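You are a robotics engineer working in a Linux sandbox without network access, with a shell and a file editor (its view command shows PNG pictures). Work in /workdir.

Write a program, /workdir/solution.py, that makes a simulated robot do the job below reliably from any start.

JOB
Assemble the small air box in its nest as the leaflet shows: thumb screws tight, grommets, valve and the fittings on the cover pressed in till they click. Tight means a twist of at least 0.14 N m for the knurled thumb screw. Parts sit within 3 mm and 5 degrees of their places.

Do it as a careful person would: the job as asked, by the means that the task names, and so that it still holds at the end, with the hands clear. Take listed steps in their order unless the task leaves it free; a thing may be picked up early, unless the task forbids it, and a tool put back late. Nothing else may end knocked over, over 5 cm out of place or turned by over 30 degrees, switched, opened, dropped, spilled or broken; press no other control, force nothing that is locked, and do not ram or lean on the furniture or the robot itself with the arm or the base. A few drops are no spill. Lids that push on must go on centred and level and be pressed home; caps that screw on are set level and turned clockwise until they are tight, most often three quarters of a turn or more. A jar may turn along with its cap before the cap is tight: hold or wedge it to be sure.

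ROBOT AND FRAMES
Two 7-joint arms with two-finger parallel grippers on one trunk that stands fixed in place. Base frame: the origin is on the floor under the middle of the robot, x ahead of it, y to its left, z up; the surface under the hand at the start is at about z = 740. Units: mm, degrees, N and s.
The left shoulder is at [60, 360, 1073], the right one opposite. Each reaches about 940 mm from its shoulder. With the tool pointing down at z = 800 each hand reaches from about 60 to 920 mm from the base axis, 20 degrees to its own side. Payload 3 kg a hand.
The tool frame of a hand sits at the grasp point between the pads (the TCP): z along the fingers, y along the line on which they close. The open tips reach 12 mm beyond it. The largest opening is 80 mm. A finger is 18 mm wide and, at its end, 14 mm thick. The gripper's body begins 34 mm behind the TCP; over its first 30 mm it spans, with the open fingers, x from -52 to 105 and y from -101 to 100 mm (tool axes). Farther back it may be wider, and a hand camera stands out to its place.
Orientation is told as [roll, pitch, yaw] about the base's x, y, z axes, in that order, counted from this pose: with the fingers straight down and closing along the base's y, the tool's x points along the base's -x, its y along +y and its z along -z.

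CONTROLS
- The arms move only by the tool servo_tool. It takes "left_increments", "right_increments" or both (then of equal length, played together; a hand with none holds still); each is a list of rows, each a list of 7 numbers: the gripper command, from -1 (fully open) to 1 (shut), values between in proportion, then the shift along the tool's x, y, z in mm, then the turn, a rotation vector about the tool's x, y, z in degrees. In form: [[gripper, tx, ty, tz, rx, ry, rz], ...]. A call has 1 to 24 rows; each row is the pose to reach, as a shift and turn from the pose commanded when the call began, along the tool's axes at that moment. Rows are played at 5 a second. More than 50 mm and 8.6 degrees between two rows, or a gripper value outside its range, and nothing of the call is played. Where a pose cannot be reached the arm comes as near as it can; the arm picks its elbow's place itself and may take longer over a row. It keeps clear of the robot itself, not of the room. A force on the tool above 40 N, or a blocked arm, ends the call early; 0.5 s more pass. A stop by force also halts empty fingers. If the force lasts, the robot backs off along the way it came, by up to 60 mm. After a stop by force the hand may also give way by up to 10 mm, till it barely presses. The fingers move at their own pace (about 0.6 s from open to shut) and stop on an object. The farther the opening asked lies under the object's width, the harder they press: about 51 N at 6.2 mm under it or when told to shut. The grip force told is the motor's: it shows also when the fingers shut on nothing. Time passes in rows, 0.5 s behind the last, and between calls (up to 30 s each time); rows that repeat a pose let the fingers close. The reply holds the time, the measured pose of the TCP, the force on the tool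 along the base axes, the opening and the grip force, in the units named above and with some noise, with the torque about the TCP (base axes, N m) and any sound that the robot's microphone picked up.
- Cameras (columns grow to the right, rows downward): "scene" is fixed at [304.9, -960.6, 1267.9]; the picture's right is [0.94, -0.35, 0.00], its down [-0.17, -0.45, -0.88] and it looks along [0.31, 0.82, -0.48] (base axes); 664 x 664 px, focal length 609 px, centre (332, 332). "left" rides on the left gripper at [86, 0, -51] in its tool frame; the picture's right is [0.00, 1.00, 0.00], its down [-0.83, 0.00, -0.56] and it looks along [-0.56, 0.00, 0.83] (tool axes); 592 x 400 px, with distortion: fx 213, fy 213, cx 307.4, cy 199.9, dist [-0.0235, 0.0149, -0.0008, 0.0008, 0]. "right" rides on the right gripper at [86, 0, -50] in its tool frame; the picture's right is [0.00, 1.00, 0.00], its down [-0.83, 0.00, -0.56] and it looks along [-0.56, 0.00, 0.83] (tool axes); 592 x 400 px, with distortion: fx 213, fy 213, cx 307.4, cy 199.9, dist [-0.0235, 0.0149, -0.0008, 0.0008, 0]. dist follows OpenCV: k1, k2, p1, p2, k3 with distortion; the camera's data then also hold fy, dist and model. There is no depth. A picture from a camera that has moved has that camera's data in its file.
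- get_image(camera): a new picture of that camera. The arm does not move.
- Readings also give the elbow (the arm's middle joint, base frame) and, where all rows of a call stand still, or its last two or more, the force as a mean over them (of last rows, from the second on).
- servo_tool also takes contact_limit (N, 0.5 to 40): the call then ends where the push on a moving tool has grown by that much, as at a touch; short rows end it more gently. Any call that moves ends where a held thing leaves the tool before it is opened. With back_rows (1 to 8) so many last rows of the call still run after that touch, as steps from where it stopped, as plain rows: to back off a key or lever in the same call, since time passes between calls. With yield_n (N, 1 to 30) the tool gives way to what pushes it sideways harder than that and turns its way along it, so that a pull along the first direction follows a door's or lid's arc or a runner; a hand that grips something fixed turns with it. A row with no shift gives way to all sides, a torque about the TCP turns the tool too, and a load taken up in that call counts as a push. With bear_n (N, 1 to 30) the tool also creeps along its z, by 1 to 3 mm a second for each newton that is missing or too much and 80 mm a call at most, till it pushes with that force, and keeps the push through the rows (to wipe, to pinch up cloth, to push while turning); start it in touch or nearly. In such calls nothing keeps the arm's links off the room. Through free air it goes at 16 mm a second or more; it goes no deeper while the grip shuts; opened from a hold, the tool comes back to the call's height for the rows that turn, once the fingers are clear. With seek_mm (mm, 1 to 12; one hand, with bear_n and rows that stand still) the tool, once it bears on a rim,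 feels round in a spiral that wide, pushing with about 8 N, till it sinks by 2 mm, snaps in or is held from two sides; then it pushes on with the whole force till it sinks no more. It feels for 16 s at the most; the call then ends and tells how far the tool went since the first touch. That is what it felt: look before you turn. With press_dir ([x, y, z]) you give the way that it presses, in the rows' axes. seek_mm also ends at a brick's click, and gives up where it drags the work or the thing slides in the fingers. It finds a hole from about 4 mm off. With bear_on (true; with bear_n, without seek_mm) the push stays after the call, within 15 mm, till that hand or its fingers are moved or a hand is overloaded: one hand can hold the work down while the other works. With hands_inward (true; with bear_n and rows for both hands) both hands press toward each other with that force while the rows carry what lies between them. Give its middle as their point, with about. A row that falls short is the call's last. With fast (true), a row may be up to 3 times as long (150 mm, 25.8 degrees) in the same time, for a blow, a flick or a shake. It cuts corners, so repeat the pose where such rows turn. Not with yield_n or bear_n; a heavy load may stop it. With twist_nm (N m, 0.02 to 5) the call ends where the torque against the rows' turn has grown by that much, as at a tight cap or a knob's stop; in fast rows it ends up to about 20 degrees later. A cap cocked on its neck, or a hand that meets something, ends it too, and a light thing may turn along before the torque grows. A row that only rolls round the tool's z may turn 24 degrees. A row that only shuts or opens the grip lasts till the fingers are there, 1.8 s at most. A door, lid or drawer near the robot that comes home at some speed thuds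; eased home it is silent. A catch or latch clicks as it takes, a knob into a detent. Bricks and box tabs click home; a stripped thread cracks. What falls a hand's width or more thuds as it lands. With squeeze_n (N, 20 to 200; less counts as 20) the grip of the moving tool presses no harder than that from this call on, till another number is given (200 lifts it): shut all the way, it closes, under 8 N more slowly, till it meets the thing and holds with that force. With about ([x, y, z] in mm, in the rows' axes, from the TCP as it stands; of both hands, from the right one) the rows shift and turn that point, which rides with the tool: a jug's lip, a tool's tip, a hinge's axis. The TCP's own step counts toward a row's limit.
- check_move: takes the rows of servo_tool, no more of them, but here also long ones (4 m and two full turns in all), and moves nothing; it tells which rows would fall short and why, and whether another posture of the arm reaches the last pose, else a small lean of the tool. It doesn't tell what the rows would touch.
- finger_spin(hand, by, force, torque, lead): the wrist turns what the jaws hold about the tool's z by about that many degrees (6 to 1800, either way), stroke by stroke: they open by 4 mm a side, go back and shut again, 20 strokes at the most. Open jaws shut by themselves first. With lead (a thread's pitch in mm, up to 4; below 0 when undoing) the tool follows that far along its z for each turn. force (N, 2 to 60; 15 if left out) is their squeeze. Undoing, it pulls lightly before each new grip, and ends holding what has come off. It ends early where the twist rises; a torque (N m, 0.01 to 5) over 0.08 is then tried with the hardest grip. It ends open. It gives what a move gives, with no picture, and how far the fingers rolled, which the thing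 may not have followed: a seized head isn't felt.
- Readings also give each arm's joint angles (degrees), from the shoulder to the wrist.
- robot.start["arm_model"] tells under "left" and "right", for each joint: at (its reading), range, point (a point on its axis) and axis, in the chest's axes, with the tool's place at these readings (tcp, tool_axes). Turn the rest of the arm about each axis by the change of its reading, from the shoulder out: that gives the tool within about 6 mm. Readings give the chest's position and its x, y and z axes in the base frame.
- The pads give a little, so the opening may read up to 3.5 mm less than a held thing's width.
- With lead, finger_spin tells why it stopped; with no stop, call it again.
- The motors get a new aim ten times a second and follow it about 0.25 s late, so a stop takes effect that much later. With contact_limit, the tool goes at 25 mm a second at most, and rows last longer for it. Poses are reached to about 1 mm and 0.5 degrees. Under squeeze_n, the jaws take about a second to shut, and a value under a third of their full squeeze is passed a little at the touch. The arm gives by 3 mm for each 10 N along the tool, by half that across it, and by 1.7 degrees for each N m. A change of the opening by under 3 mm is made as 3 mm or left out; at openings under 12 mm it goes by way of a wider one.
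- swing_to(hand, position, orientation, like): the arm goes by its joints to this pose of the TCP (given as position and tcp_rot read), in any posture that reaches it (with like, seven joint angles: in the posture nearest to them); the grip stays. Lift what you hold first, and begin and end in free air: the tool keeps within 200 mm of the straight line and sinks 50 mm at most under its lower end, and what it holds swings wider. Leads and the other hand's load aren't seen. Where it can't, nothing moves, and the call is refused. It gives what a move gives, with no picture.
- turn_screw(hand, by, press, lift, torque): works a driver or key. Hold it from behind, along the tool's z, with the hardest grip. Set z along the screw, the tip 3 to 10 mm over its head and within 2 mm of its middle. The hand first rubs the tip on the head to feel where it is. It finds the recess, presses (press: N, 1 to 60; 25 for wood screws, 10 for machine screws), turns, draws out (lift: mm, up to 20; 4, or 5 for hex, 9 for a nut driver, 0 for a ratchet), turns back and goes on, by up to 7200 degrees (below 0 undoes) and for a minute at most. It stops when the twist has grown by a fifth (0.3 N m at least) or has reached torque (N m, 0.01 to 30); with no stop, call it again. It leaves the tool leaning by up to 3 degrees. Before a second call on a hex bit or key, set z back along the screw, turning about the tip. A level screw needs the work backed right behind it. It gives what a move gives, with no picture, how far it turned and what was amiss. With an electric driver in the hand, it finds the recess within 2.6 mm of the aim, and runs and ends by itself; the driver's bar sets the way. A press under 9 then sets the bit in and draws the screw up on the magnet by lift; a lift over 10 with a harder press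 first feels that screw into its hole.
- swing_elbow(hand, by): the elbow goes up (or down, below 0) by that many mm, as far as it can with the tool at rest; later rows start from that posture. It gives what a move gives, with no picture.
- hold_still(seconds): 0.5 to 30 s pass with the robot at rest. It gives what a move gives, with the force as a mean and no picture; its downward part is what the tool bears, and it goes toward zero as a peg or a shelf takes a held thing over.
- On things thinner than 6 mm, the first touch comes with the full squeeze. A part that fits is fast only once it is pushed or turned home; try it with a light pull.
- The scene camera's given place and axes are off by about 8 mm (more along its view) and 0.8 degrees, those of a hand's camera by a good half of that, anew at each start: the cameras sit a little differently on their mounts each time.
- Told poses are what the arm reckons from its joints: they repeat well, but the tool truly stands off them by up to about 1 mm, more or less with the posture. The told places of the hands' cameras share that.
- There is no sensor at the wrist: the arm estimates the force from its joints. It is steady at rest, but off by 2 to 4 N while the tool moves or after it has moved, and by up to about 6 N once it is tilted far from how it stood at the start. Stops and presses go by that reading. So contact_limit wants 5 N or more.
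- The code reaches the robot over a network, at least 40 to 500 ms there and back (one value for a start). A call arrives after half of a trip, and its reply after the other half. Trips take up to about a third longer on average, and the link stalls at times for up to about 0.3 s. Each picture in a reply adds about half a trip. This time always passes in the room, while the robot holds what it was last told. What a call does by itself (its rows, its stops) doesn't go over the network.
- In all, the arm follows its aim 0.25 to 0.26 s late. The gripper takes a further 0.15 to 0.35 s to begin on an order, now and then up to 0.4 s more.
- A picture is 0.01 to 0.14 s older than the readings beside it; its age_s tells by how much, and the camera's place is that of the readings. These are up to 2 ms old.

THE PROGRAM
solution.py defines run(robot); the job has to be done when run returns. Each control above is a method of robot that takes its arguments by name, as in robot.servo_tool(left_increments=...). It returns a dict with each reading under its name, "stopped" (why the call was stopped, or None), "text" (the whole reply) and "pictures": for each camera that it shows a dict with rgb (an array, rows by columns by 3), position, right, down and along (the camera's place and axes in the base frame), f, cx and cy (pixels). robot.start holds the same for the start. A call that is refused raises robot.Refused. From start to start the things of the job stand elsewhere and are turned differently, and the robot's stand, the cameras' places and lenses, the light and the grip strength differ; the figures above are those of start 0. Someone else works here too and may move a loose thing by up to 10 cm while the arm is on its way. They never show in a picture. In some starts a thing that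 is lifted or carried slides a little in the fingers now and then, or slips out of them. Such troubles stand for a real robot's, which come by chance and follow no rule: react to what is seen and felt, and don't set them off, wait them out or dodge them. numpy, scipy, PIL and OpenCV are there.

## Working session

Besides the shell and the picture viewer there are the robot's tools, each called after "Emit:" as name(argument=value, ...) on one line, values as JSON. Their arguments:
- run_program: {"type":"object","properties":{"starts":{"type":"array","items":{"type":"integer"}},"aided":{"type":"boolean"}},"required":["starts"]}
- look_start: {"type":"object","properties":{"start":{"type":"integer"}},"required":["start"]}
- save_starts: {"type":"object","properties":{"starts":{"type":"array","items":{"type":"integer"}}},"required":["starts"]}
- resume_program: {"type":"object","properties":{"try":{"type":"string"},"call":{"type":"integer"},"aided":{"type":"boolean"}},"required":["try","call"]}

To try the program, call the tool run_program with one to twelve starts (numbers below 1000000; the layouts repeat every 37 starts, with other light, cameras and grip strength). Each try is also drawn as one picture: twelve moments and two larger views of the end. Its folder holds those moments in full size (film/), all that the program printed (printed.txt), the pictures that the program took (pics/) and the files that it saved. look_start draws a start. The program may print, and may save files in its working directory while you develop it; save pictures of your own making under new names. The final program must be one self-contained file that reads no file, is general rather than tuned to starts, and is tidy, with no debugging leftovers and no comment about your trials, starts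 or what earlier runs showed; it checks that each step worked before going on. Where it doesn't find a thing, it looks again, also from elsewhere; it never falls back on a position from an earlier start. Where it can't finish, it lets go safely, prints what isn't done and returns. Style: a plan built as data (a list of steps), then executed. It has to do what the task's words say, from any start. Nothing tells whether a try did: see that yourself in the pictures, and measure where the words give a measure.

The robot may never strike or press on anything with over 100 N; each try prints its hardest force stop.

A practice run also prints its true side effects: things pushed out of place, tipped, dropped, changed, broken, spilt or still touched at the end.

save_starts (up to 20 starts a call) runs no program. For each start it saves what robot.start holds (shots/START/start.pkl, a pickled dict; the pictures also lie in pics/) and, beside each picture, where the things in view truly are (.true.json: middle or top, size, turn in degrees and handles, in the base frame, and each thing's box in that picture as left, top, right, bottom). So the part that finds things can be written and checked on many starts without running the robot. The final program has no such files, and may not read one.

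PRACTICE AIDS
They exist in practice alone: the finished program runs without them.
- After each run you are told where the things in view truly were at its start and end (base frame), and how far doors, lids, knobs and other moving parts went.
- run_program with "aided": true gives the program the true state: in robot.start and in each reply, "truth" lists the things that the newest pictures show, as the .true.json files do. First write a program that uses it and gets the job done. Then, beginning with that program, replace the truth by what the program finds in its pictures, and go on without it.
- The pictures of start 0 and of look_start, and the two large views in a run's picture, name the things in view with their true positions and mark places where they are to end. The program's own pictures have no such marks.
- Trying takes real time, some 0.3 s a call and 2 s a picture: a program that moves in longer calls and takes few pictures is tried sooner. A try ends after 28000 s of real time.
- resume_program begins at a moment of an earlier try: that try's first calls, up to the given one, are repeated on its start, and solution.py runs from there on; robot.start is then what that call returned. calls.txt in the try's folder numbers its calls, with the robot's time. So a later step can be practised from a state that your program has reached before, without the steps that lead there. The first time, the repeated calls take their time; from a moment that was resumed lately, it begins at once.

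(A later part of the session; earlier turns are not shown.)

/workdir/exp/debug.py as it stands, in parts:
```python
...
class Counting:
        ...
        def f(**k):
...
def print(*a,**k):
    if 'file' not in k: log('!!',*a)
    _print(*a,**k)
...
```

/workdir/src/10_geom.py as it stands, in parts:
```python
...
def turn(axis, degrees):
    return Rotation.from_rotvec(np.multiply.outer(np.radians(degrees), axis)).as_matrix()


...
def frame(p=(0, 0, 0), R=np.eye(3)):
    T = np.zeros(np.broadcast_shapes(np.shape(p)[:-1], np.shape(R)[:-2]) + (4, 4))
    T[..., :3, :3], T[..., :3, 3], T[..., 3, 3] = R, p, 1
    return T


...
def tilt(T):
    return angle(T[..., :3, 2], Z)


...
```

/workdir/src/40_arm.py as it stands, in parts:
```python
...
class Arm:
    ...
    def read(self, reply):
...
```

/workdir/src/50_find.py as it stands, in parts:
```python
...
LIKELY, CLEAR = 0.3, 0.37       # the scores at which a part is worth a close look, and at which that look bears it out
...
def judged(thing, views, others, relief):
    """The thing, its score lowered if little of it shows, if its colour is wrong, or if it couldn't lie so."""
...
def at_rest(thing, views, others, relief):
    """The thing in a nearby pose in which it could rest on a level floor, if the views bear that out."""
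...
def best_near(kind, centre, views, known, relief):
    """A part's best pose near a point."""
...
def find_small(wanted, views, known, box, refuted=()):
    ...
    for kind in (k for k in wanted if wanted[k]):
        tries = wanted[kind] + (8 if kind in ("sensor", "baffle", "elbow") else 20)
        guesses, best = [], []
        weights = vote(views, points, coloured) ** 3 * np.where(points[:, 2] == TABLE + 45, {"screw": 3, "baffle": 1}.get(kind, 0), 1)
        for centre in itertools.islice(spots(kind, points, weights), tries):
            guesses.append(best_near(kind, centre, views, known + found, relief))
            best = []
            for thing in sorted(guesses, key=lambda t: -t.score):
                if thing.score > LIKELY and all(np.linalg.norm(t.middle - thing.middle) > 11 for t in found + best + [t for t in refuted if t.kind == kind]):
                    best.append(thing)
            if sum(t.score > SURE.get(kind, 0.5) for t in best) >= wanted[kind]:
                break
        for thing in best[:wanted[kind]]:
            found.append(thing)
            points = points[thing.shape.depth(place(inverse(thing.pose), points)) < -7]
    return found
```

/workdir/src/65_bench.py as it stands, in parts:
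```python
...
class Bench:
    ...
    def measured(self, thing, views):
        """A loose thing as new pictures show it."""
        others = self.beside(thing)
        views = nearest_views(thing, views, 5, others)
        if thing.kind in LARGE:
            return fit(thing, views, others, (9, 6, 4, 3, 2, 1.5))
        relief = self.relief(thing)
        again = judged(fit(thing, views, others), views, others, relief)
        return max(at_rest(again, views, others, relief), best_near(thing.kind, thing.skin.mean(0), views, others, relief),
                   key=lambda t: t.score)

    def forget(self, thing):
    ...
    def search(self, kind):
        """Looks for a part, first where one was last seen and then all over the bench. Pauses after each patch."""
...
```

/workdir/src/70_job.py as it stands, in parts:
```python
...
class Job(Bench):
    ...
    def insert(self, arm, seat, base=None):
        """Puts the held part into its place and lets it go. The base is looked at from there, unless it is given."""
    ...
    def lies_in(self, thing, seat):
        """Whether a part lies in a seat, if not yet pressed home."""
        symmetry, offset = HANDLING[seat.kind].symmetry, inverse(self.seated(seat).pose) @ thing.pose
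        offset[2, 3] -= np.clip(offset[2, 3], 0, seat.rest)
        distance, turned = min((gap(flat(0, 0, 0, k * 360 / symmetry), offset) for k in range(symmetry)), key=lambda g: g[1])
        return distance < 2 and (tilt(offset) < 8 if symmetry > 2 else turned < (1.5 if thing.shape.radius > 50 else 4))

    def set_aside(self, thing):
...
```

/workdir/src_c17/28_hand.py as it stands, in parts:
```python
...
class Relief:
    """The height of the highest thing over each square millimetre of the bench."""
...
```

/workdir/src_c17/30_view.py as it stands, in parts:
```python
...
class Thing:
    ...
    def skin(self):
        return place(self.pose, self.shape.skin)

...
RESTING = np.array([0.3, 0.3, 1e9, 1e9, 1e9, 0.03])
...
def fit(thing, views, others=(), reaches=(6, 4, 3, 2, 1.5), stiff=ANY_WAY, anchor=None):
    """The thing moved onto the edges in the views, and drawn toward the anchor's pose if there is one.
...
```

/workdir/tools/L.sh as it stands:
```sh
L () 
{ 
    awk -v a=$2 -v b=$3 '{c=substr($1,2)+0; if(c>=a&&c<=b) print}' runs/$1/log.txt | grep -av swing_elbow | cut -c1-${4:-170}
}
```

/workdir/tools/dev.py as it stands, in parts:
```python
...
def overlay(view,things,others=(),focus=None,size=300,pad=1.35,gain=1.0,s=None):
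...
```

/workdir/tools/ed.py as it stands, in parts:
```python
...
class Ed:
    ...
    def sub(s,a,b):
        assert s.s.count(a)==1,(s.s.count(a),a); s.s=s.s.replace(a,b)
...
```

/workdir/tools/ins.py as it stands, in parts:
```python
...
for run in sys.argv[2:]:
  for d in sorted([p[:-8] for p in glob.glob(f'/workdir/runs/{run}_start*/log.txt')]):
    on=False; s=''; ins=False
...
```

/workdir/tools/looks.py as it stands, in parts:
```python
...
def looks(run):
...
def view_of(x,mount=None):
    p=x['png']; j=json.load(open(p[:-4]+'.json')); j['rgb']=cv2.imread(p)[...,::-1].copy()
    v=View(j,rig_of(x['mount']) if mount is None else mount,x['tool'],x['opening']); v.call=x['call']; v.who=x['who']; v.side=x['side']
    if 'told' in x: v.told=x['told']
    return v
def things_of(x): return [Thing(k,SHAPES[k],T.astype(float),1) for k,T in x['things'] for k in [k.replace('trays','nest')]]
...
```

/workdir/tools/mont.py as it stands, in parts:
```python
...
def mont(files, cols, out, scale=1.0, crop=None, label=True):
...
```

```bash
cd /workdir && for f in runs/0[3-5][0-9]_start*/log.txt; do case $f in *start[789]000*) continue;; esac; grep -aH "slipped from\|not in the hand" $f | sed 's/runs\///; s/\/log.txt//' | cut -c1-110; done | awk '{print}' | sort | uniq | head -70; ls -d runs/0[3-5][0-9]_start* | grep -v "start[789]000" | cut -d_ -f1 | uniq -c | awk '$1>2'
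```

```text
032_start79:[1023 1810s] !! fit_part: the grommet is not in the hand
042_start115:[218 393s] !! fit_part: the grommet is not in the hand
052_start150:[1565 2582s] !! fit part (baffle): the baffle is not in the hand
052_start152:[218 364s] !! fit part (grommet): the grommet is not in the hand
052_start154:[121 178s] !! fit part (grommet): the grommet is not in the hand
052_start155:[162 254s] !! fit part (grommet): the grommet is not in the hand
054_start158:[939 1554s] !! fit part (grommet): the grommet has slipped from the hand
054_start160:[2022 4010s] !! fit part (elbow): the elbow has slipped from the hand
054_start160:[2061 4086s] !! fit part (elbow): the elbow has slipped from the hand
054_start161:[1295 2355s] !! fit part (grommet): the grommet has slipped from the hand
054_start161:[312 506s] !! fit part (bush): the bush has slipped from the hand
054_start161:[688 1190s] !! fit part (valve): the valve has slipped from the hand
054_start161:[896 1591s] !! fit part (grommet): the grommet has slipped from the hand
054_start162:[1773 3112s] !! fit part (screw): the screw has slipped from the hand
054_start163:[390 780s] !! fit part (baffle): the baffle has slipped from the hand
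054_start164:[415 860s] !! fit part (baffle): the baffle has slipped from the hand
054_start165:[1443 2742s] !! fit part (elbow): the elbow has slipped from the hand
054_start165:[1491 2824s] !! fit part (elbow): the elbow has slipped from the hand
054_start165:[1742 3254s] !! fit part (grommet): the grommet has slipped from the hand
054_start167:[2106 3922s] !! fit part (grommet): the grommet has slipped from the hand
054_start167:[2164 4018s] !! fit part (grommet): the grommet has slipped from the hand
054_start167:[952 1563s] !! fit part (cover): the cover has slipped from the hand
054_start167:[995 1625s] !! fit part (cover): the cover has slipped from the hand
      8 runs/032
      8 runs/042
     10 runs/052
     10 runs/054
```

```bash
cd /workdir && . tools/L.sh; grep -a "STEP\|!!" runs/054_start167/log.txt | sed -n 18,50p | cut -c1-120; grep -an "does not lie true" -B14 -A3 runs/054_start158/log.txt | cut -c1-150 | head -60
```

```text
[521 904s] STEP 8 fit_part bush try 1 cpu 168
[563 963s] STEP 9 fit_part bush try 1 cpu 172
[607 1028s] STEP 10 fit_part baffle try 1 cpu 175
[655 1102s] STEP 11 inspect bush try 1 cpu 181
[665 1122s] STEP 12 inspect bush try 1 cpu 182
[673 1137s] STEP 13 inspect bush try 1 cpu 182
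[680 1146s] STEP 14 fit_part valve try 1 cpu 183
[722 1210s] STEP 15 press valve try 1 cpu 186
[729 1220s] STEP 16 inspect bush try 1 cpu 187
[735 1228s] STEP 17 inspect bush try 1 cpu 187
[743 1243s] STEP 18 inspect bush try 1 cpu 188
[752 1253s] STEP 19 fit_part grid try 1 cpu 188
[798 1332s] !! fit part (grid): the grid does not lie true
[800 1334s] STEP 19 fit_part grid try 2 cpu 192
[838 1387s] !! fit part (grid): the grid does not lie true
[840 1389s] STEP 19 fit_part grid try 3 cpu 195
[888 1464s] STEP 20 fit_part filter try 1 cpu 199
[932 1526s] STEP 21 fit_part cover try 1 cpu 202
[952 1563s] !! fit part (cover): the cover has slipped from the hand
[975 1590s] STEP 21 fit_part cover try 2 cpu 213
[995 1625s] !! fit part (cover): the cover has slipped from the hand
[1016 1647s] STEP 21 fit_part cover try 3 cpu 228
[1057 1712s] STEP 22 locate_base screw try 1 cpu 231
[1064 1722s] STEP 23 fit_part screw try 1 cpu 232
[1109 1783s] STEP 24 start_screw screw try 1 cpu 237
[1128 1862s] STEP 25 locate_base screw try 1 cpu 237
[1136 1873s] STEP 26 fit_part screw try 1 cpu 238
[1170 1920s] STEP 27 start_screw screw try 1 cpu 242
[1192 2006s] STEP 28 locate_base screw try 1 cpu 242
[1203 2024s] STEP 29 fit_part screw try 1 cpu 243
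[1249 2091s] STEP 30 start_screw screw try 1 cpu 248
[1266 2166s] STEP 31 locate_base screw try 1 cpu 248
[1274 2179s] STEP 32 fit_part screw try 1 cpu 249
274-[626 1004s]       swing_elbow
275-[627 1006s]       swing_elbow
276-[629 1011s]     sighted housing [ 0.1 -0.4  0.2] 0.0 s0.73 n1
277-[635 1022s]     feel -0.1 z754.2 xy[0.2 0.7] 
278-[637 1024s]     grip True w11.3/10.7 gf33.3
279-[639 1025s]     load [-0.2 -0.3  0.3] [-0.3 -0.  -0.1] s0.46 w11.3 gf33.1
280-[639 1025s]   insert
281-[642 1034s]     load [ 0.1 -0.2 -0. ] [ 0.1 -0.1  0. ] s0.46 w11.3 gf32.7
282-[646 1039s]     feel 0.1 z819.9 xy[-0.3  0. ] 
283-[651 1048s]     feel 0.5 z790.5 xy[-0.   0.1] 
284-[653 1050s]   released at [ 0.3  0.1 35.9] tilt 0.2
285-[654 1050s]       truth insert bu z771y-70 z771y152 z771y44 gr 766 766 766 sc  co  ho 
286-[661 1062s]     sighted housing [ 0.2 -0.5  0.2] 0.0 s0.69 n3
287-[661 1062s]   seat grid [-0.7 -0.3  1.1] tilt 1.7 yaw -0.05
288:[661 1062s] !! fit part (grid): the grid does not lie true
289-[663 1063s]       truth  bu z771y-70 z771y152 z771y44 gr 766 766 766 sc  co  ho 
290-[663 1063s] STEP 19 fit_part grid try 2 cpu 129
291-[664 1063s]       swing_elbow
```

```bash
cd /workdir && for r in 032 042 052 054; do echo "== $r"; for f in runs/${r}_start*/log.txt; do python - "$f" <<'E'
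import sys,re
L=open(sys.argv[1],errors='ignore').read().split('\n'); out=[]; kind=''; held=False; n=0; T=0
for i,l in enumerate(L):
    m=re.match(r'\[(\d+) (\d+)s\] +(.*)',l)
    if not m: continue
    c,t,x=int(m[1]),int(m[2]),m[3]
    if x.startswith('STEP'): kind=x.split()[3][:4]; held=False
    if x.startswith('grip True') and 'fit_part' in [y for y in L[:i] if 'STEP' in y][-1]: held=True; n+=1; t0=t; w=x.split()[2]
    if x.startswith('released') and held: held=False; T+=t-t0
    if held and 'left the tool' in x:
        lost=any('!!' in y for y in L[i+1:i+4]); out.append(f"{kind}{w[:5]}@{c}r{re.search(r'row (\d+)',x)[1]}+{t-t0}s"+('LOST' if lost else ''))
print(sys.argv[1][5:17],n,'carries',T,'s:',*out)
E
done; done 2>&1 | cut -c1-330; grep -n "low_ways" -l src_c*/65_bench.py | sort -V | head -2
```

```text
== 032
032_start105 22 carries 454 s:
032_start110 20 carries 349 s:
032_start74/ 28 carries 632 s:
032_start77/ 18 carries 287 s:
032_start79/ 14 carries 547 s: gromw16.0@161r10+6sLOST gromw16.0@161r10+8s gromw17.9@729r2+0sLOST gromw17.9@729r2+1s gromw15.2@1468r24+4sLOST gromw15.2@1468r24+10s
032_start81/ 11 carries 173 s: gromw11.4@271r1+0sLOST gromw11.4@271r1+1s baffw11.2@481r4+4sLOST baffw11.2@481r4+6s
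032_start83/ 27 carries 587 s:
032_start90/ 26 carries 555 s: gromw15.6@163r1+0sLOST gromw15.6@163r1+1s
== 042
042_start113 7 carries 126 s:
042_start115 10 carries 702 s: gromw15.8@166r10+6sLOST gromw15.8@166r10+9s gromw10.4@263r9+11s
042_start117 20 carries 436 s: screw20.8@1007r4+1sLOST screw20.8@1007r4+2s
042_start119 8 carries 268 s:
042_start121 4 carries 250 s:
042_start122 33 carries 935 s: gromw20.8@756r16+4sLOST gromw20.8@756r16+8s covew45.9@1154r4+0sLOST covew45.9@1154r4+2s covew45.9@1192r4+0sLOST covew45.9@1192r4+1s
042_start123 41 carries 898 s: bushw12.5@745r4+1sLOST bushw12.5@745r4+3s bushw6.7/@1286r17+4sLOST bushw6.7/@1286r17+8s bushw6.4/@1378r5+4sLOST bushw6.4/@1378r5+5s screw20.8@1631r4+0sLOST screw20.8@1631r4+2s
042_start124 17 carries 475 s:
== 052
052_start148 3 carries 69 s:
052_start149 14 carries 299 s:
052_start150 8 carries 163 s:
052_start151 23 carries 679 s:
052_start152 4 carries 78 s: gromw10.5@260r16+4s
052_start153 8 carries 147 s:
052_start154 27 carries 547 s:
052_start155 24 carries 460 s: baffw20.7@1123r4+0sLOST baffw20.7@1123r4+1s valvw14.1@2328r6+3sLOST valvw14.1@2328r6+5s
052_start156 23 carries 440 s: filtw11.5@717r3+1sLOST filtw11.5@717r3+3s elbow33.2@1370r6+5sLOST elbow33.2@1370r6+6s elbow30.4@1422r4+12sLOST elbow30.4@1422r4+13s
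052_start157 33 carries 858 s: gromw7.0/@1195r3+2sLOST gromw7.0/@1195r3+3s
== 054
054_start158 17 carries 342 s:
054_start159 16 carries 383 s:
054_start160 31 carries 946 s: elbow32.8@2022r23+6sLOST elbow32.8@2061r21+2sLOST
054_start161 33 carries 778 s: bushw12.6@312r23+3sLOST valvw14.3@688r20+2sLOST gromw19.6@896r17+4sLOST gromw10.9@1295r10+3sLOST
054_start162 18 carries 546 s: screw20.7@1773r16+4sLOST
054_start163 7 carries 172 s: gromw16.8@217r3+0s baffw11.3@390r15+4sLOST
054_start164 28 carries 1214 s: baffw39.0@415r8+5sLOST
054_start165 28 carries 534 s: elbow32.9@1442r4+38sLOST gromw19.8@1742r4+0sLOST
054_start166 23 carries 496 s:
054_start167 28 carries 501 s: covew45.8@952r4+0sLOST covew45.8@995r4+1sLOST gromw20.8@2106r9+8sLOST gromw16.0@2164r8+9sLOST
src_c14/65_bench.py
src_c17/65_bench.py
```

```bash
cd /workdir && grep -aH "seat grid\|seat filter\|seat cover" runs/0[45][24]_start*/log.txt | sed 's/runs\///; s/\/log.txt//; s/_start//' | awk '{k=$0; if ($0 ~ /cover/) {c++; if (c%4) next}; print}' | cut -c1-90 | sort -k4,4 -s | column -c 200 | head -60
```

```text
bash: column: command not found
```

```bash
cd /workdir && for k in grid filter cover; do grep -aH "seat $k" runs/0[45][24]_start*/log.txt | sed 's/runs\///; s/\/log.txt:\[[0-9]* [0-9]*s\]//; s/_start/./; s/ *seat [a-z]*//' | awk -v k=$k '{if (k=="cover" && $1==p) next; p=$1; print}' | paste - - - ; echo; done
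```

```text
042.117 [-0.6  0.1  0.2] tilt 0.6 yaw -0.06	042.122 [ 0.   0.8 -0.2] tilt 0.5 yaw 0.16	042.123 [ 0.5  0.8 -0.2] tilt 0.5 yaw -0.18
042.124 [-0.6  0.   0.3] tilt 0.7 yaw -0.02	052.149 [-0.2 -0.4  0.2] tilt 0.4 yaw -0.07	052.151 [0.6 0.6 0.1] tilt 0.4 yaw -0.13
052.154 [-0.6 -0.5  0.7] tilt 0.6 yaw 0.15	052.155 [-1.3  0.8  0.1] tilt 0.4 yaw 0.05	052.156 [-1.  -0.7  0.2] tilt 0.6 yaw -0.03
052.157 [ 0.3 -0.2  0.3] tilt 0.7 yaw 0.10	054.158 [-0.7 -0.3  1.1] tilt 1.7 yaw -0.05	054.158 [ 0.8 -0.1  0.2] tilt 0.9 yaw 0.21
054.159 [0.4 0.3 0.4] tilt 1.1 yaw -0.30	054.160 [0.2 0.1 0.6] tilt 0.8 yaw 0.00	054.161 [ 1.3 -0.5  0.3] tilt 0.5 yaw -0.10
054.162 [-0.4 -0.7  0.8] tilt 1.0 yaw -0.23	054.164 [ 0.8 -0.7  0.6] tilt 0.7 yaw -0.24	054.165 [ 0.6 -0.7  1.2] tilt 1.6 yaw -0.26
054.165 [-0.3  0.5  0.9] tilt 1.5 yaw -0.23	054.165 [1.  0.3 1.4] tilt 1.4 yaw 0.00	054.166 [ 0.6 -0.4  0.2] tilt 0.3 yaw 0.00
054.167 [ 0.4 -0.6  0.7] tilt 2.0 yaw -0.16	054.167 [-1.6 -1.   0.9] tilt 1.4 yaw 0.29	054.167 [-0.3  0.1  0.4] tilt 1.3 yaw -0.36

042.117 [ 1.  -0.1  0.2] tilt 0.2 yaw -0.41	042.122 [-0.6 -0.3  0.1] tilt 0.1 yaw -0.25	042.123 [0.8 1.  0.5] tilt 0.3 yaw 0.03
042.124 [0.3 0.4 0.5] tilt 0.4 yaw 0.14	052.149 [1.1 0.3 0.3] tilt 0.4 yaw -0.31	052.151 [0.4 0.4 0.1] tilt 0.5 yaw -0.27
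052.154 [0.6 0.2 0.3] tilt 0.1 yaw 0.30	052.155 [0.2 0.4 0. ] tilt 0.2 yaw -0.00	052.156 [-0.4  0.9  0.4] tilt 0.1 yaw 0.04
052.157 [-0.2 -0.2  0.1] tilt 0.2 yaw 0.27	054.158 [-0.3 -0.4  0.2] tilt 0.1 yaw 0.12	054.159 [0.5 0.4 0.3] tilt 0.4 yaw 0.16
054.160 [-0.4 -0.   0.5] tilt 0.2 yaw -0.19	054.161 [-0.4 -0.7  0.2] tilt 0.3 yaw -0.10	054.162 [-0.  -0.6  0.1] tilt 0.1 yaw 0.04
054.164 [0.  0.4 0.5] tilt 0.4 yaw 0.33	054.165 [0.5 0.7 0.3] tilt 0.1 yaw 0.09	054.166 [ 0.3 -0.2  0.4] tilt 0.2 yaw 0.20
054.167 [0.1 0.8 0.3] tilt 0.4 yaw 0.08		

042.117 [-1.   0.4  0.5] tilt 0.3 yaw 0.42	042.122 [-1.2  0.9  0.5] tilt 0.2 yaw 0.09	042.123 [-0.1  1.2  0.3] tilt 0.2 yaw -0.34
042.124 [ 0.5 -0.1  0.3] tilt 0.0 yaw -0.28	052.149 [ 0.4 -0.8  0.4] tilt 0.1 yaw 0.33	052.151 [-0.5  0.1  1. ] tilt 0.3 yaw -0.08
052.154 [-0.  -0.6  0.5] tilt 0.1 yaw -0.21	052.155 [-0.7  0.3  0.8] tilt 0.2 yaw -0.20	052.156 [-0.4 -0.3  0.6] tilt 0.1 yaw -0.03
052.157 [-0.3 -0.2  0.4] tilt 0.1 yaw 0.08	054.158 [-0.4 -0.8  0.2] tilt 0.1 yaw 0.47	054.159 [-0.1 -0.7  0.9] tilt 0.1 yaw 0.36
054.160 [-0.6 -0.2  0.6] tilt 0.4 yaw 0.20	054.161 [-0.4 -0.1  0.9] tilt 0.2 yaw -0.18	054.162 [-0.2  0.1  0.8] tilt 0.1 yaw -0.18
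054.164 [-0.4  0.1 -0.3] tilt 0.1 yaw 0.18	054.165 [0.4 0.6 0.6] tilt 0.2 yaw -0.01	054.166 [-0.9 -0.3  0.6] tilt 0.1 yaw -0.28
054.167 [ 0.2 -0.2  0.6] tilt 0.1 yaw 0.04		
```

```bash
cd /workdir && python - <<'E'
import sys; sys.path.insert(0,'tools')
from ed import Ed
with Ed('src/70_job.py') as e:
    e.sub("""        return distance < 2 and (tilt(offset) < 8 if symmetry > 2 else turned < (1.5 if thing.shape.radius > 50 else 4))
""","""        if seat.kind in ("filter", "cover"):
            return distance < 2 and turned < 1.5
        return distance < 2.5 and (tilt(offset) < 8 if symmetry > 2 else turned < 3.5)
""")
E
. tools/L.sh; L 054_start162 195 900 170 | grep -av "truth\|posture\|sighted\|look over" | awk 'NR<110'
```

```text
[197 327s] STEP 5 fit_part grommet try 1 cpu 47
[208 348s]   measured grommet[799.7 219.1 749. ] t180 s0.56 local [-269.2  240.2    9. ] moved 0.4 0 (was s0.59)
[208 348s]   way L w13/27 d30y-60-u44y180 t90 (1.9/4.4) > R w22/36 u45y-0-d45y105 t0H (0.8/1.9)
[217 394s]     feel 0.3 z764.5 xy[ 0.3 -0.3] 
[218 396s]       squash 10.3 w10.8 gf3.3
[219 397s]       squash 10.3 w10.9 gf3.3
[221 399s]       squash 9.1 w9.4 gf8.0
[222 400s]       squash 9.1 w9.3 gf7.7
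[222 400s]     grip True w9.3/13.0 gf7.7
[224 402s]     load [-0.1 -0.9 -0.2] [-0.3  0.7  0.2] s0.41 w9.3 gf8.3
[224 402s]   set_down
[228 414s]     feel 4.6 z758.9 xy[-1.   0.3] touch
[230 417s]   released at [ -50.3 -209.8   13.6] tilt 105.7
[233 425s]   unwind [34.3, -59.2, -52.9, 159.6, -46.1, 72.8, 17.3]
[234 425s]       swing_to
[244 444s]   measured grommet[354.4  -2.6 751.3] t156 s0.35 local [ -47.5 -205.    11.3] moved 4.7 95 (was s0.41)
[253 459s]   measured grommet[354.2  -2.6 751.9] t163 s0.37 local [ -47.5 -205.2   11.9] moved 5.0 91 (was s0.41)
[253 459s]   REFUTED grommet[358.3   0.1 751.2] t106 s0.41
[253 459s] !! fit part (grommet): the grommet is not where it was set down
[255 461s] STEP 5 fit_part grommet try 2 cpu 82
[257 466s]   unwind [34.9, -60.9, -53.6, 159.9, -47.1, 73.9, 18.3]
[258 466s]       swing_to
[279 498s]   stock(8 views): | missing ['grommet']
[298 534s]   stock(8 views): grommet[500.6  54.1 769.5] t15 s0.35 | missing []
[312 567s]   measured grommet[504.7  53.2 781.3] t88 s0.20 local [-103.3  -54.8   41.3] moved 12.5 73 (was s0.35)
[312 567s]   REFUTED grommet[500.6  54.1 769.5] t15 s0.35
[333 599s]   measured filter[448.  249.5 758. ] t0 s0.70 local [-299.6 -111.5   18. ] moved 0.0 0 (was s0.70)
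[333 599s]   stock(8 views): | missing ['grommet']
[353 634s]   measured bush[ 701.9 -121.7  754.9] t0 s0.58 local [ 71.6 142.4  14.9] moved 0.5 0 (was s0.57)
[353 634s]   measured bush[ 672.2 -172.1  754.6] t6 s0.51 local [122.  112.7  14.6] moved 1.2 6 (was s0.48)
[353 634s]   measured screw[672.5  -9.4 764.5] t5 s0.64 local [-40.7 113.   24.5] moved 0.7 2 (was s0.63)
[353 634s]   stock(8 views): grommet[ 641.7 -106.9  760.2] t129 s0.31 | missing []
[362 656s]   measured grommet[ 647.1 -106.3  778.1] t112 s0.23 local [56.2 87.6 38.1] moved 18.8 23 (was s0.31)
[362 656s]   REFUTED grommet[ 641.7 -106.9  760.2] t129 s0.31
[379 680s]   stock(8 views): | missing ['grommet']
[403 722s]   measured valve[693.  116.9 749. ] t0 s0.67 local [-167.   133.6    9. ] moved 0.4 0 (was s0.65)
[403 722s]   measured bush[610.3 130.3 752.5] t0 s0.67 local [-180.4   50.9   12.5] moved 0.4 0 (was s0.72)
[403 722s]   stock(8 views): | missing ['grommet']
[421 758s]   measured cover[ 502.3 -379.1  769.2] t0 s0.67 local [329.  -57.2  29.2] moved 0.6 0 (was s0.65)
[421 758s]   measured bung[ 632.9 -207.9  750.5] t0 s0.64 local [157.8  73.4  10.5] moved 0.3 0 (was s0.70)
[421 758s]   measured bush[ 672.1 -172.   754.8] t6 s0.58 local [122.  112.6  14.8] moved 0.9 6 (was s0.48)
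[421 758s]   measured straightener[ 729.1 -391.4  765.3] t0 s0.64 local [341.3 169.6  25.3] moved 0.3 0 (was s0.70)
[421 758s]   measured screw[ 558.6 -234.8  750.6] t90 s0.61 local [184.7  -0.9  10.6] moved 0.1 0 (was s0.59)
[421 758s]   measured baffle[ 696.9 -282.   752.6] t0 s0.68 local [231.9 137.4  12.6] moved 0.3 0 (was s0.68)
[421 758s]   stock(8 views): grommet[ 495.4 -329.3  792.8] t20 s0.44 | missing []
[427 779s]   measured grommet[ 495.  -321.6  790.9] t41 s0.37 local [271.5 -64.5  50.9] moved 7.9 60 (was s0.44)
[435 796s]   measured grommet[ 495.5 -321.6  790.6] t36 s0.38 local [271.5 -63.9  50.6] moved 8.0 55 (was s0.44)
[435 796s]   way R* w20/31 d2y-52-d38r7y138 t0 (9.4/9.9)
[437 828s] !! fit part (grommet): the grommet is not where it was
[439 830s] STEP 5 fit_part grommet try 3 cpu 177
[445 841s]   measured grommet[ 495.6 -321.5  792.5] t35 s0.33 local [271.4 -63.9  52.5] moved 1.9 3 (was s0.38)
[453 854s]   measured grommet[ 495.3 -321.4  791.7] t39 s0.31 local [271.3 -64.2  51.7] moved 1.1 8 (was s0.38)
[453 854s]   REFUTED grommet[ 495.5 -321.6  790.6] t36 s0.38
[475 883s]   measured cover[ 502.7 -379.   768.9] t0 s0.71 local [329.  -56.8  28.9] moved 0.5 0 (was s0.65)
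[475 883s]   measured bung[ 632.8 -208.   750.5] t0 s0.62 local [157.9  73.3  10.5] moved 0.2 0 (was s0.70)
[475 883s]   measured screw[ 558.3 -234.6  750.7] t90 s0.59 local [184.5  -1.2  10.7] moved 0.3 0 (was s0.59)
[475 883s]   stock(8 views): | missing ['grommet']
[496 923s]   measured cover[ 502.4 -379.   769.2] t0 s0.66 local [328.9 -57.1  29.2] moved 0.4 0 (was s0.65)
[496 923s]   measured bung[ 632.6 -208.   750.5] t0 s0.63 local [157.9  73.2  10.5] moved 0.1 0 (was s0.70)
[496 923s]   measured bush[ 671.5 -172.1  754.7] t0 s0.55 local [122.  112.   14.7] moved 0.4 0 (was s0.48)
[496 923s]   measured straightener[ 729.7 -391.9  765.3] t0 s0.63 local [341.8 170.2  25.3] moved 0.4 0 (was s0.70)
[496 923s]   measured screw[ 558.3 -234.8  750.6] t90 s0.62 local [184.7  -1.2  10.6] moved 0.3 0 (was s0.59)
[496 923s]   measured baffle[ 697.1 -281.9  752.3] t0 s0.73 local [231.8 137.6  12.3] moved 0.6 0 (was s0.68)
[496 923s]   stock(8 views): | missing ['grommet']
[512 956s]   stock(8 views): | missing ['grommet']
[530 989s]   stock(8 views): | missing ['grommet']
[554 1023s]   stock(8 views): | missing ['grommet']
[571 1054s]   measured bush[ 701.6 -122.   755.1] t0 s0.58 local [ 71.9 142.2  15.1] moved 0.2 0 (was s0.57)
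[571 1054s]   measured bush[ 672.  -172.1  754.8] t6 s0.64 local [122.1 112.6  14.8] moved 0.9 6 (was s0.48)
[571 1054s]   measured screw[672.5  -9.8 764.5] t5 s0.63 local [-40.3 113.1  24.5] moved 0.5 1 (was s0.63)
[571 1054s]   stock(8 views): grommet[635.3  -6.4 768.1] t90 s0.31 | missing []
[584 1088s]   measured grommet[636.   -5.2 766.2] t79 s0.19 local [-44.9  76.5  26.2] moved 2.3 12 (was s0.31)
[584 1088s]   REFUTED grommet[635.3  -6.4 768.1] t90 s0.31
[603 1118s]   stock(8 views): | missing ['grommet']
[621 1151s]   measured elbow[ 744.9 -295.9  760. ] t0 s0.61 local [245.8 185.5  20. ] moved 0.3 0 (was s0.61)
[621 1151s]   measured straightener[ 729.4 -391.6  765.3] t0 s0.60 local [341.6 169.9  25.3] moved 0.2 0 (was s0.70)
[621 1151s]   measured baffle[ 696.8 -282.1  752.6] t0 s0.70 local [232.  137.4  12.6] moved 0.3 0 (was s0.68)
[621 1151s]   measured sensor[ 817.5 -368.1  748. ] t90 s0.50 local [318. 258.   8.] moved 1.2 2 (was s0.49)
[621 1151s]   stock(8 views): | missing ['grommet']
[648 1195s]   measured cap[ 732.8 -493.2  753.1] t0 s0.74 local [443.2 173.3  13.1] moved 0.2 0 (was s0.75)
[648 1195s]   stock(8 views): | missing ['grommet']
[672 1232s]   measured bush[ 701.9 -121.8  754.9] t0 s0.51 local [ 71.8 142.4  14.9] moved 0.3 0 (was s0.57)
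[672 1232s]   measured screw[ 748.  -121.7  764.6] t0 s0.71 local [ 71.6 188.6  24.6] moved 0.6 0 (was s0.63)
[672 1232s]   stock(8 views): | missing ['grommet']
[696 1276s]   measured valve[692.8 116.8 749. ] t0 s0.68 local [-166.9  133.3    9. ] moved 0.3 0 (was s0.65)
[696 1276s]   measured bush[610.4 130.1 752.5] t0 s0.63 local [-180.2   50.9   12.5] moved 0.4 0 (was s0.72)
[696 1276s]   stock(8 views): | missing ['grommet']
[716 1311s]   measured filter[448.  249.4 757.9] t0 s0.72 local [-299.5 -111.5   17.9] moved 0.2 0 (was s0.70)
[716 1311s]   stock(8 views): | missing ['grommet']
[734 1340s]   measured grid[752.5 300.3 744.2] t0 s0.49 local [-350.4  193.1    4.2] moved 0.7 0 (was s0.49)
[734 1340s]   measured valve[692.9 117.2 749. ] t0 s0.65 local [-167.2  133.4    9. ] moved 0.2 0 (was s0.65)
[734 1340s]   measured screw[819.5 180.6 747.9] t75 s0.50 local [-230.7  260.     7.9] moved 0.7 1 (was s0.46)
[734 1340s]   stock(8 views): | missing ['grommet']
[756 1377s]   stock(8 views): | missing ['grommet']
[772 1403s]   stock(8 views): | missing ['grommet']
[791 1432s]   stock(8 views): | missing ['grommet']
[813 1466s]   measured valve[692.9 116.9 749. ] t0 s0.48 local [-167.   133.4    9. ] moved 0.3 0 (was s0.65)
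[813 1466s]   measured bush[610.2 130.2 752.5] t0 s0.71 local [-180.3   50.7   12.5] moved 0.5 0 (was s0.72)
[813 1466s]   measured bush[ 701.8 -122.   755.4] t0 s0.42 local [ 71.9 142.4  15.4] moved 0.3 0 (was s0.57)
[813 1466s]   measured screw[672.7 -10.2 765. ] t6 s0.68 local [-39.9 113.2  25. ] moved 0.7 1 (was s0.63)
[813 1466s]   measured screw[ 748.  -122.2  765.1] t0 s0.62 local [ 72.2 188.5  25.1] moved 0.3 0 (was s0.63)
[813 1466s]   stock(8 views): grommet[638.7 -89.7 757.3] t133 s0.31 | missing []
[825 1502s]   measured grommet[634.9 -85.9 757.1] t107 s0.26 local [35.9 75.4 17.1] moved 5.4 26 (was s0.31)
[825 1502s]   REFUTED grommet[638.7 -89.7 757.3] t133 s0.31
[843 1529s]   measured bush[ 701.9 -122.   754.8] t0 s0.52 local [ 71.9 142.4  14.8] moved 0.7 0 (was s0.57)
[843 1529s]   measured bush[ 671.1 -172.2  754.7] t0 s0.43 local [122.1 111.6  14.7] moved 0.5 0 (was s0.48)
[843 1529s]   measured screw[671.2 -10.  764.6] t0 s0.58 local [-40.1 111.7  24.6] moved 1.5 5 (was s0.63)
[843 1529s]   stock(8 views): grommet[629.6 -58.4 772.6] t67 s0.37 | missing []
[850 1547s]   measured grommet[627.9 -51.5 786.7] t90 s0.22 local [ 1.4 68.4 46.7] moved 15.8 54 (was s0.37)
```

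```bash
cd /workdir && export OMP_NUM_THREADS=1 OPENBLAS_NUM_THREADS=1 && cat > /tmp/a.py <<'E'
import sys; sys.path.insert(0,'/workdir/tools')
from looks import *
L=looks('054_start162'); xs=[x for x in L if 231<=x['call']<=253]; vs=[view_of(x) for x in xs]; T=things_of(xs[0])
s=min((t for t in T if t.kind=='grommet'),key=lambda t:np.linalg.norm(t.middle-(355,0,750))); oth=[t for t in T if t is not s and np.linalg.norm(t.middle-s.middle)<t.shape.radius+80]
R=Relief(oth); f=best_near('grommet',s.middle,vs,oth,R); print(f.middle,tilt(f.pose),f.score)
for t in (0,180):
    g=Thing('grommet',s.shape,frame((354,-2.6,740+18*(t>0)),turn(X,t))); g=fit(g,vs[:5],oth,(4,3,2,1.5),RESTING); print(t,g.middle,g.score,judged(g,vs[:5],oth,R).score)
mont([overlay(v,[f],size=260,pad=2.5,gain=1.4) for v in vs[:7]]+[overlay(v,[],focus=f,size=260,pad=2.5,gain=1.4) for v in vs[:7]],7,'v/b.png',1)
E
python /tmp/a.py
```

```text
[351.09  -3.35 748.6 ] 62.26816905443946 0.6178772875504287
0 [355.13  -2.5  749.  ] 0.17981145428578973 0.17981145428578973
180 [353.14  -2.82 749.  ] 0.2963549167224008 0.2963549167224008
```

View /workdir/v/b.png

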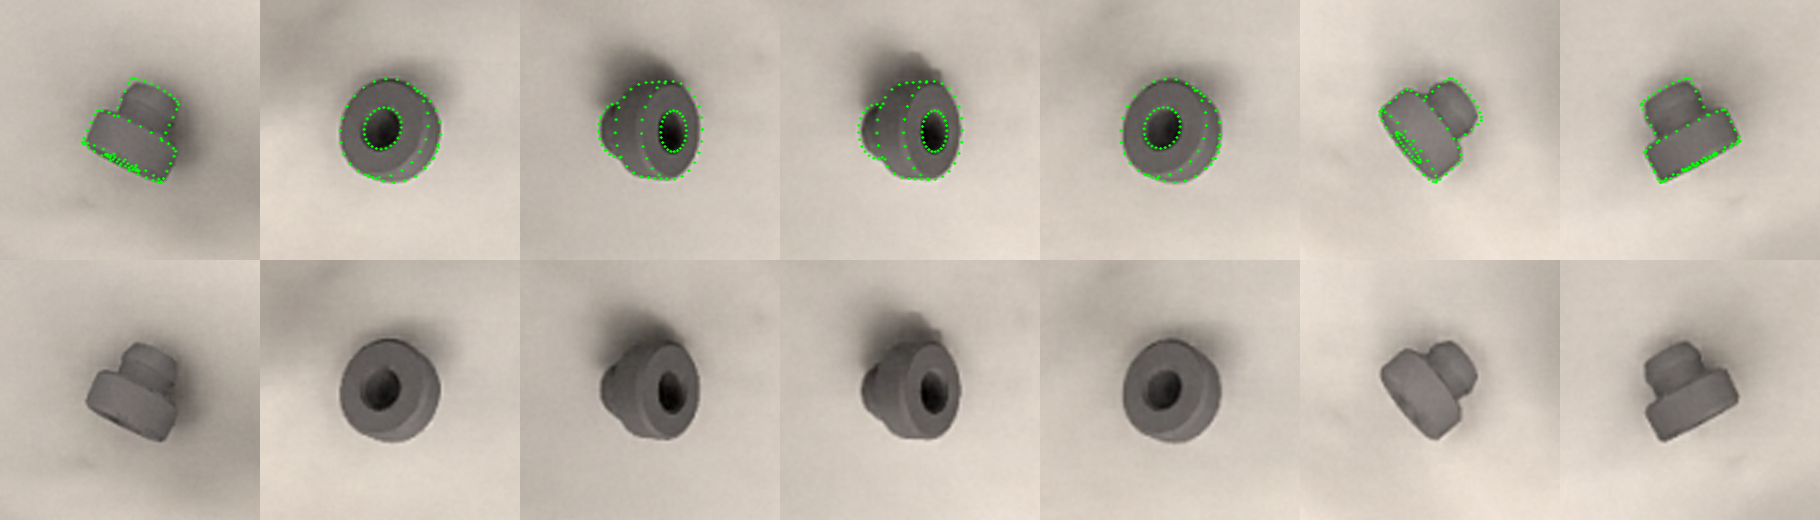

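```bash
cd /workdir && export OMP_NUM_THREADS=1 OPENBLAS_NUM_THREADS=1 && python - <<'E'
import sys; sys.path.insert(0,'tools')
from ed import Ed
with Ed('src/65_bench.py') as e:
    e.sub("""        again = judged(fit(thing, views, others), views, others, relief)
        return max(at_rest(again, views, others, relief), best_near(thing.kind, thing.skin.mean(0), views, others, relief),
                   key=lambda t: t.score)
""","""        best, centre = at_rest(judged(fit(thing, views, others), views, others, relief), views, others, relief), thing.skin.mean(0)
        for _ in range(2):      # it may have rolled a little
            best = max(best, best_near(thing.kind, centre, views, others, relief), key=lambda t: t.score)
            if best.score > 0.5 or np.linalg.norm(best.skin.mean(0) - centre) < 3:
                break
            centre = best.skin.mean(0)
        return best
""")
with Ed('src/50_find.py') as e:
    e.sub("""                if thing.score > LIKELY and all(np.linalg.norm(t.middle - thing.middle) > 11 for t in found + best + [t for t in refuted if t.kind == kind]):
""","""                taken = found + best + [t for t in refuted if t.kind == kind and thing.score < max(t.score + 0.08, 0.48)]
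                if thing.score > LIKELY and all(np.linalg.norm(t.middle - thing.middle) > 11 for t in taken):
""")
E
. tools/L.sh; grep -a "!!\|STEP" runs/054_start162/log.txt | sed -n '9,200p' | grep -a -B1 "!!" | cut -c1-130 | tail -30; L 054_start165 140 330 170 | grep -av "truth\|posture\|sighted\|look over" | awk 'NR<80'
```

```text
[1747 3066s] STEP 29 fit_part screw try 1 cpu 397
[1773 3112s] !! fit part (screw): the screw has slipped from the hand
--
[1865 3274s] STEP 2 press grommet try 1 cpu 408
[1888 3316s] !! press (grommet): the bush has left its place
--
[1915 3368s] STEP 7 fit_part bush try 1 cpu 413
[1952 3447s] !! fit part (bush): the jaws did not close on the bush as planned
--
[1980 3502s] STEP 7 fit_part bush try 2 cpu 430
[2017 3583s] !! fit part (bush): the left arm stopped: stopped in row 11 (left hand): the force on the tool passed its limit at 40
[2019 3584s] STEP 7 fit_part bush try 3 cpu 449
[2053 3661s] !! fit part (bush): the bush had to be drawn into the open first
[2141 3777s] STEP 7 fit_part bush try 4 cpu 484
[2178 3862s] !! fit part (bush): the bush had to be drawn into the open first
[2180 3865s] STEP 7 fit_part bush try 5 cpu 499
[2210 3935s] !! fit part (bush): the bush had to be drawn into the open first
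[2212 3938s] STEP 7 fit_part bush try 6 cpu 524
[2241 4010s] !! fit part (bush): the bush had to be drawn into the open first
[2334 4140s] STEP 7 fit_part bush try 7 cpu 561
[2369 4228s] !! fit part (bush): the bush had to be drawn into the open first
[2371 4231s] STEP 7 fit_part bush try 8 cpu 584
[2405 4302s] !! fit part (bush): the bush had to be drawn into the open first
[2406 4302s] STEP 7 fit_part bush try 9 cpu 600
[2416 4343s] !! fit part (bush): the left arm stopped: stopped in row 11 (left hand): the force on the tool passed its limit at 47
[2418 4345s] STEP 2 press grommet try 2 cpu 621
[2435 4380s] !! press (grommet): the grommet does not sit as deep as it should
--
[2490 4486s] STEP 2 press grommet try 3 cpu 646
[2502 4515s] !! FAILED at 2 t=4496 cpu=647 mem=331
[142 216s]     feel 5.6 z788.6 xy[0.7 0.2] touch
[143 216s]      heard snap
[143 218s]     bear(30, 8) d[ 0.2 -0.1 -1.2] z787.4 F[-9.1  2.  30.1]
[146 220s] STEP 3 fit_part grommet try 1 cpu 51
[162 244s]   measured grommet[495.9 270.4 752.1] t4 s0.00 local [-171.2  -64.1   12.1] moved 4.0 4 (was s0.67)
[162 244s]   REFUTED grommet[494.1 272.1 749. ] t0 s0.67
[170 260s]   measured grommet[ 823.1 -147.7  749. ] t0 s0.69 local [246.9 263.1   9. ] moved 0.4 0 (was s0.72)
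[170 260s]   way R w22/36 d22y75-d22y105 t0H (0.8/0.9)
[176 270s]     feel 0.6 z761.5 xy[ 0.1 -0.4] 
[177 272s]       squash 15.5 w16.5 gf5.3
[178 272s]       squash 15.5 w16.5 gf5.3
[178 272s]     grip True w16.5/21.6 gf5.3
[180 274s]     load [-0.1  1.1 -0.2] [ 0.2  0.2 -0.1] s0.42 w16.5 gf4.9
[180 274s]   insert
[183 281s]     load [-0.2  0.8  0.1] [-0.4  0.4  0.2] s0.56 w16.5 gf5.2
[187 284s]     load [-0.3 -0.1  0.2] [ 0.3 -0.1 -0.1] s0.55 w16.5 gf4.9
[191 290s]     feel 0.1 z789.7 xy[-0.   0.4] 
[195 295s]     feel 0.1 z780.4 xy[-1.  -0.5] 
[197 298s]   released at [117.9 -34.6  18.9] tilt 0.5
[200 299s] STEP 4 press grommet try 1 cpu 57
[200 299s]   stance right d0y90
[205 307s]     feel 5.6 z788.6 xy[0.  0.6] touch
[206 307s]      heard snap
[206 309s]     bear(30, 8) d[-0.2 -0.2 -1.1] z787.5 F[-10.9  -7.1  31.1]
[209 311s] STEP 5 fit_part grommet try 1 cpu 57
[229 340s]   measured bush[547.3 275.2 752.5] t0 s0.72 local [-176.   -12.7   12.5] moved 0.2 0 (was s0.57)
[229 340s]   stock(8 views): grommet[540.1 347.2 750.7] t90 s0.57 | missing []
[235 358s]   measured grommet[540.2 347.2 749.9] t89 s0.60 local [-248.   -19.8    9.9] moved 0.8 2 (was s0.57)
[235 358s]   way L w22/36 u14y-86-u15y-30 t90 (0.3/0.4) > R w22/36 d30y150-u60y-90 t0H (0.7/1.7)
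[241 394s]     feel -0.2 z755.1 xy[ 0.  -0.2] 
[242 394s]      stopped: stopped in row 1 (left hand): the held thing left the tool; the commanded pose is now the measured one
[242 395s]       squash 15.5 w11.6 gf20.9
[243 397s]       squash 15.5 w16.1 gf4.4
[245 398s]      stopped: stopped in row 1 (left hand): the held thing left the tool; the commanded pose is now the measured one
[245 399s]       squash 16.7 w16.5 gf3.9
[246 400s]       squash 16.7 w16.5 gf3.7
[248 402s]       squash 17.9 w18.2 gf2.2
[249 403s]       squash 17.9 w18.1 gf1.5
[250 404s]     grip False w27.2/21.6 gf0.0
[251 405s] !! fit part (grommet): the jaws did not close on the grommet as planned
[253 406s] STEP 5 fit_part grommet try 2 cpu 93
[265 427s]   measured grommet[539.9 347.7 750.7] t90 s0.52 local [-248.5  -20.1   10.7] moved 1.0 2 (was s0.60)
[265 427s]   way L w22/36 u0y95-d0y150 t90 (0.5/0.6) > R w22/36 d30y150-u60y-90 t0H (0.7/1.7)
[272 467s]     feel 0.1 z756.2 xy[-0.4  0.1] 
[273 468s]       squash 15.5 w16.3 gf3.5
[274 469s]       squash 15.5 w16.3 gf4.5
[274 469s]     grip True w16.3/21.6 gf4.5
[276 471s]     load [-0.3  1.1  0.3] [0.  2.2 0.3] s0.54 w16.3 gf3.9
[276 471s]   set_down
[279 484s]     feel 1.7 z756.2 xy[ 0.6 -0.1] 
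[281 486s]   released at [ 165.6 -207.2   10.5] tilt 90.1
[295 516s]   measured grommet[360.3 -69.9 750.8] t90 s0.54 local [ 169.1 -199.7   10.8] moved 1.1 1 (was s0.54)
[295 516s]   way R w22/36 d30y151-u60y-90 t0H (0.7/1.7)
[303 531s]     feel 0.2 z756.7 xy[-0.8  0. ] 
[304 531s]      stopped: stopped in row 1 (right hand): the held thing left the tool; the commanded pose is now the measured one
[304 533s]       squash 15.5 w11.6 gf19.8
[305 534s]       squash 15.5 w16.1 gf4.4
[307 536s]       squash 16.7 w16.9 gf3.1
[308 537s]       squash 16.7 w16.9 gf3.4
[310 539s]       squash 15.5 w15.8 gf4.7
[311 540s]       squash 15.5 w15.8 gf4.3
[311 540s]     grip True w15.8/21.6 gf4.3
[313 542s]     load [0.1 1.8 0.1] [ 0.3 -2.   0.8] s0.42 w15.8 gf4.7
[313 542s]   insert
[318 552s]     load [-6.1 -1.2  4.5] [-0.4  0.6 -0.5] s0.64 w18.4 gf13.0
[322 556s]     load [ 0.3 -0.1 -0.1] [-0.2  0.1 -0.2] s0.64 w19.9 gf17.3
[326 561s]     feel 0.7 z798.2 xy[-0.3  0.3] 
[330 566s]     feel -0.2 z788.0 xy[-0.5 -0.2] 
```

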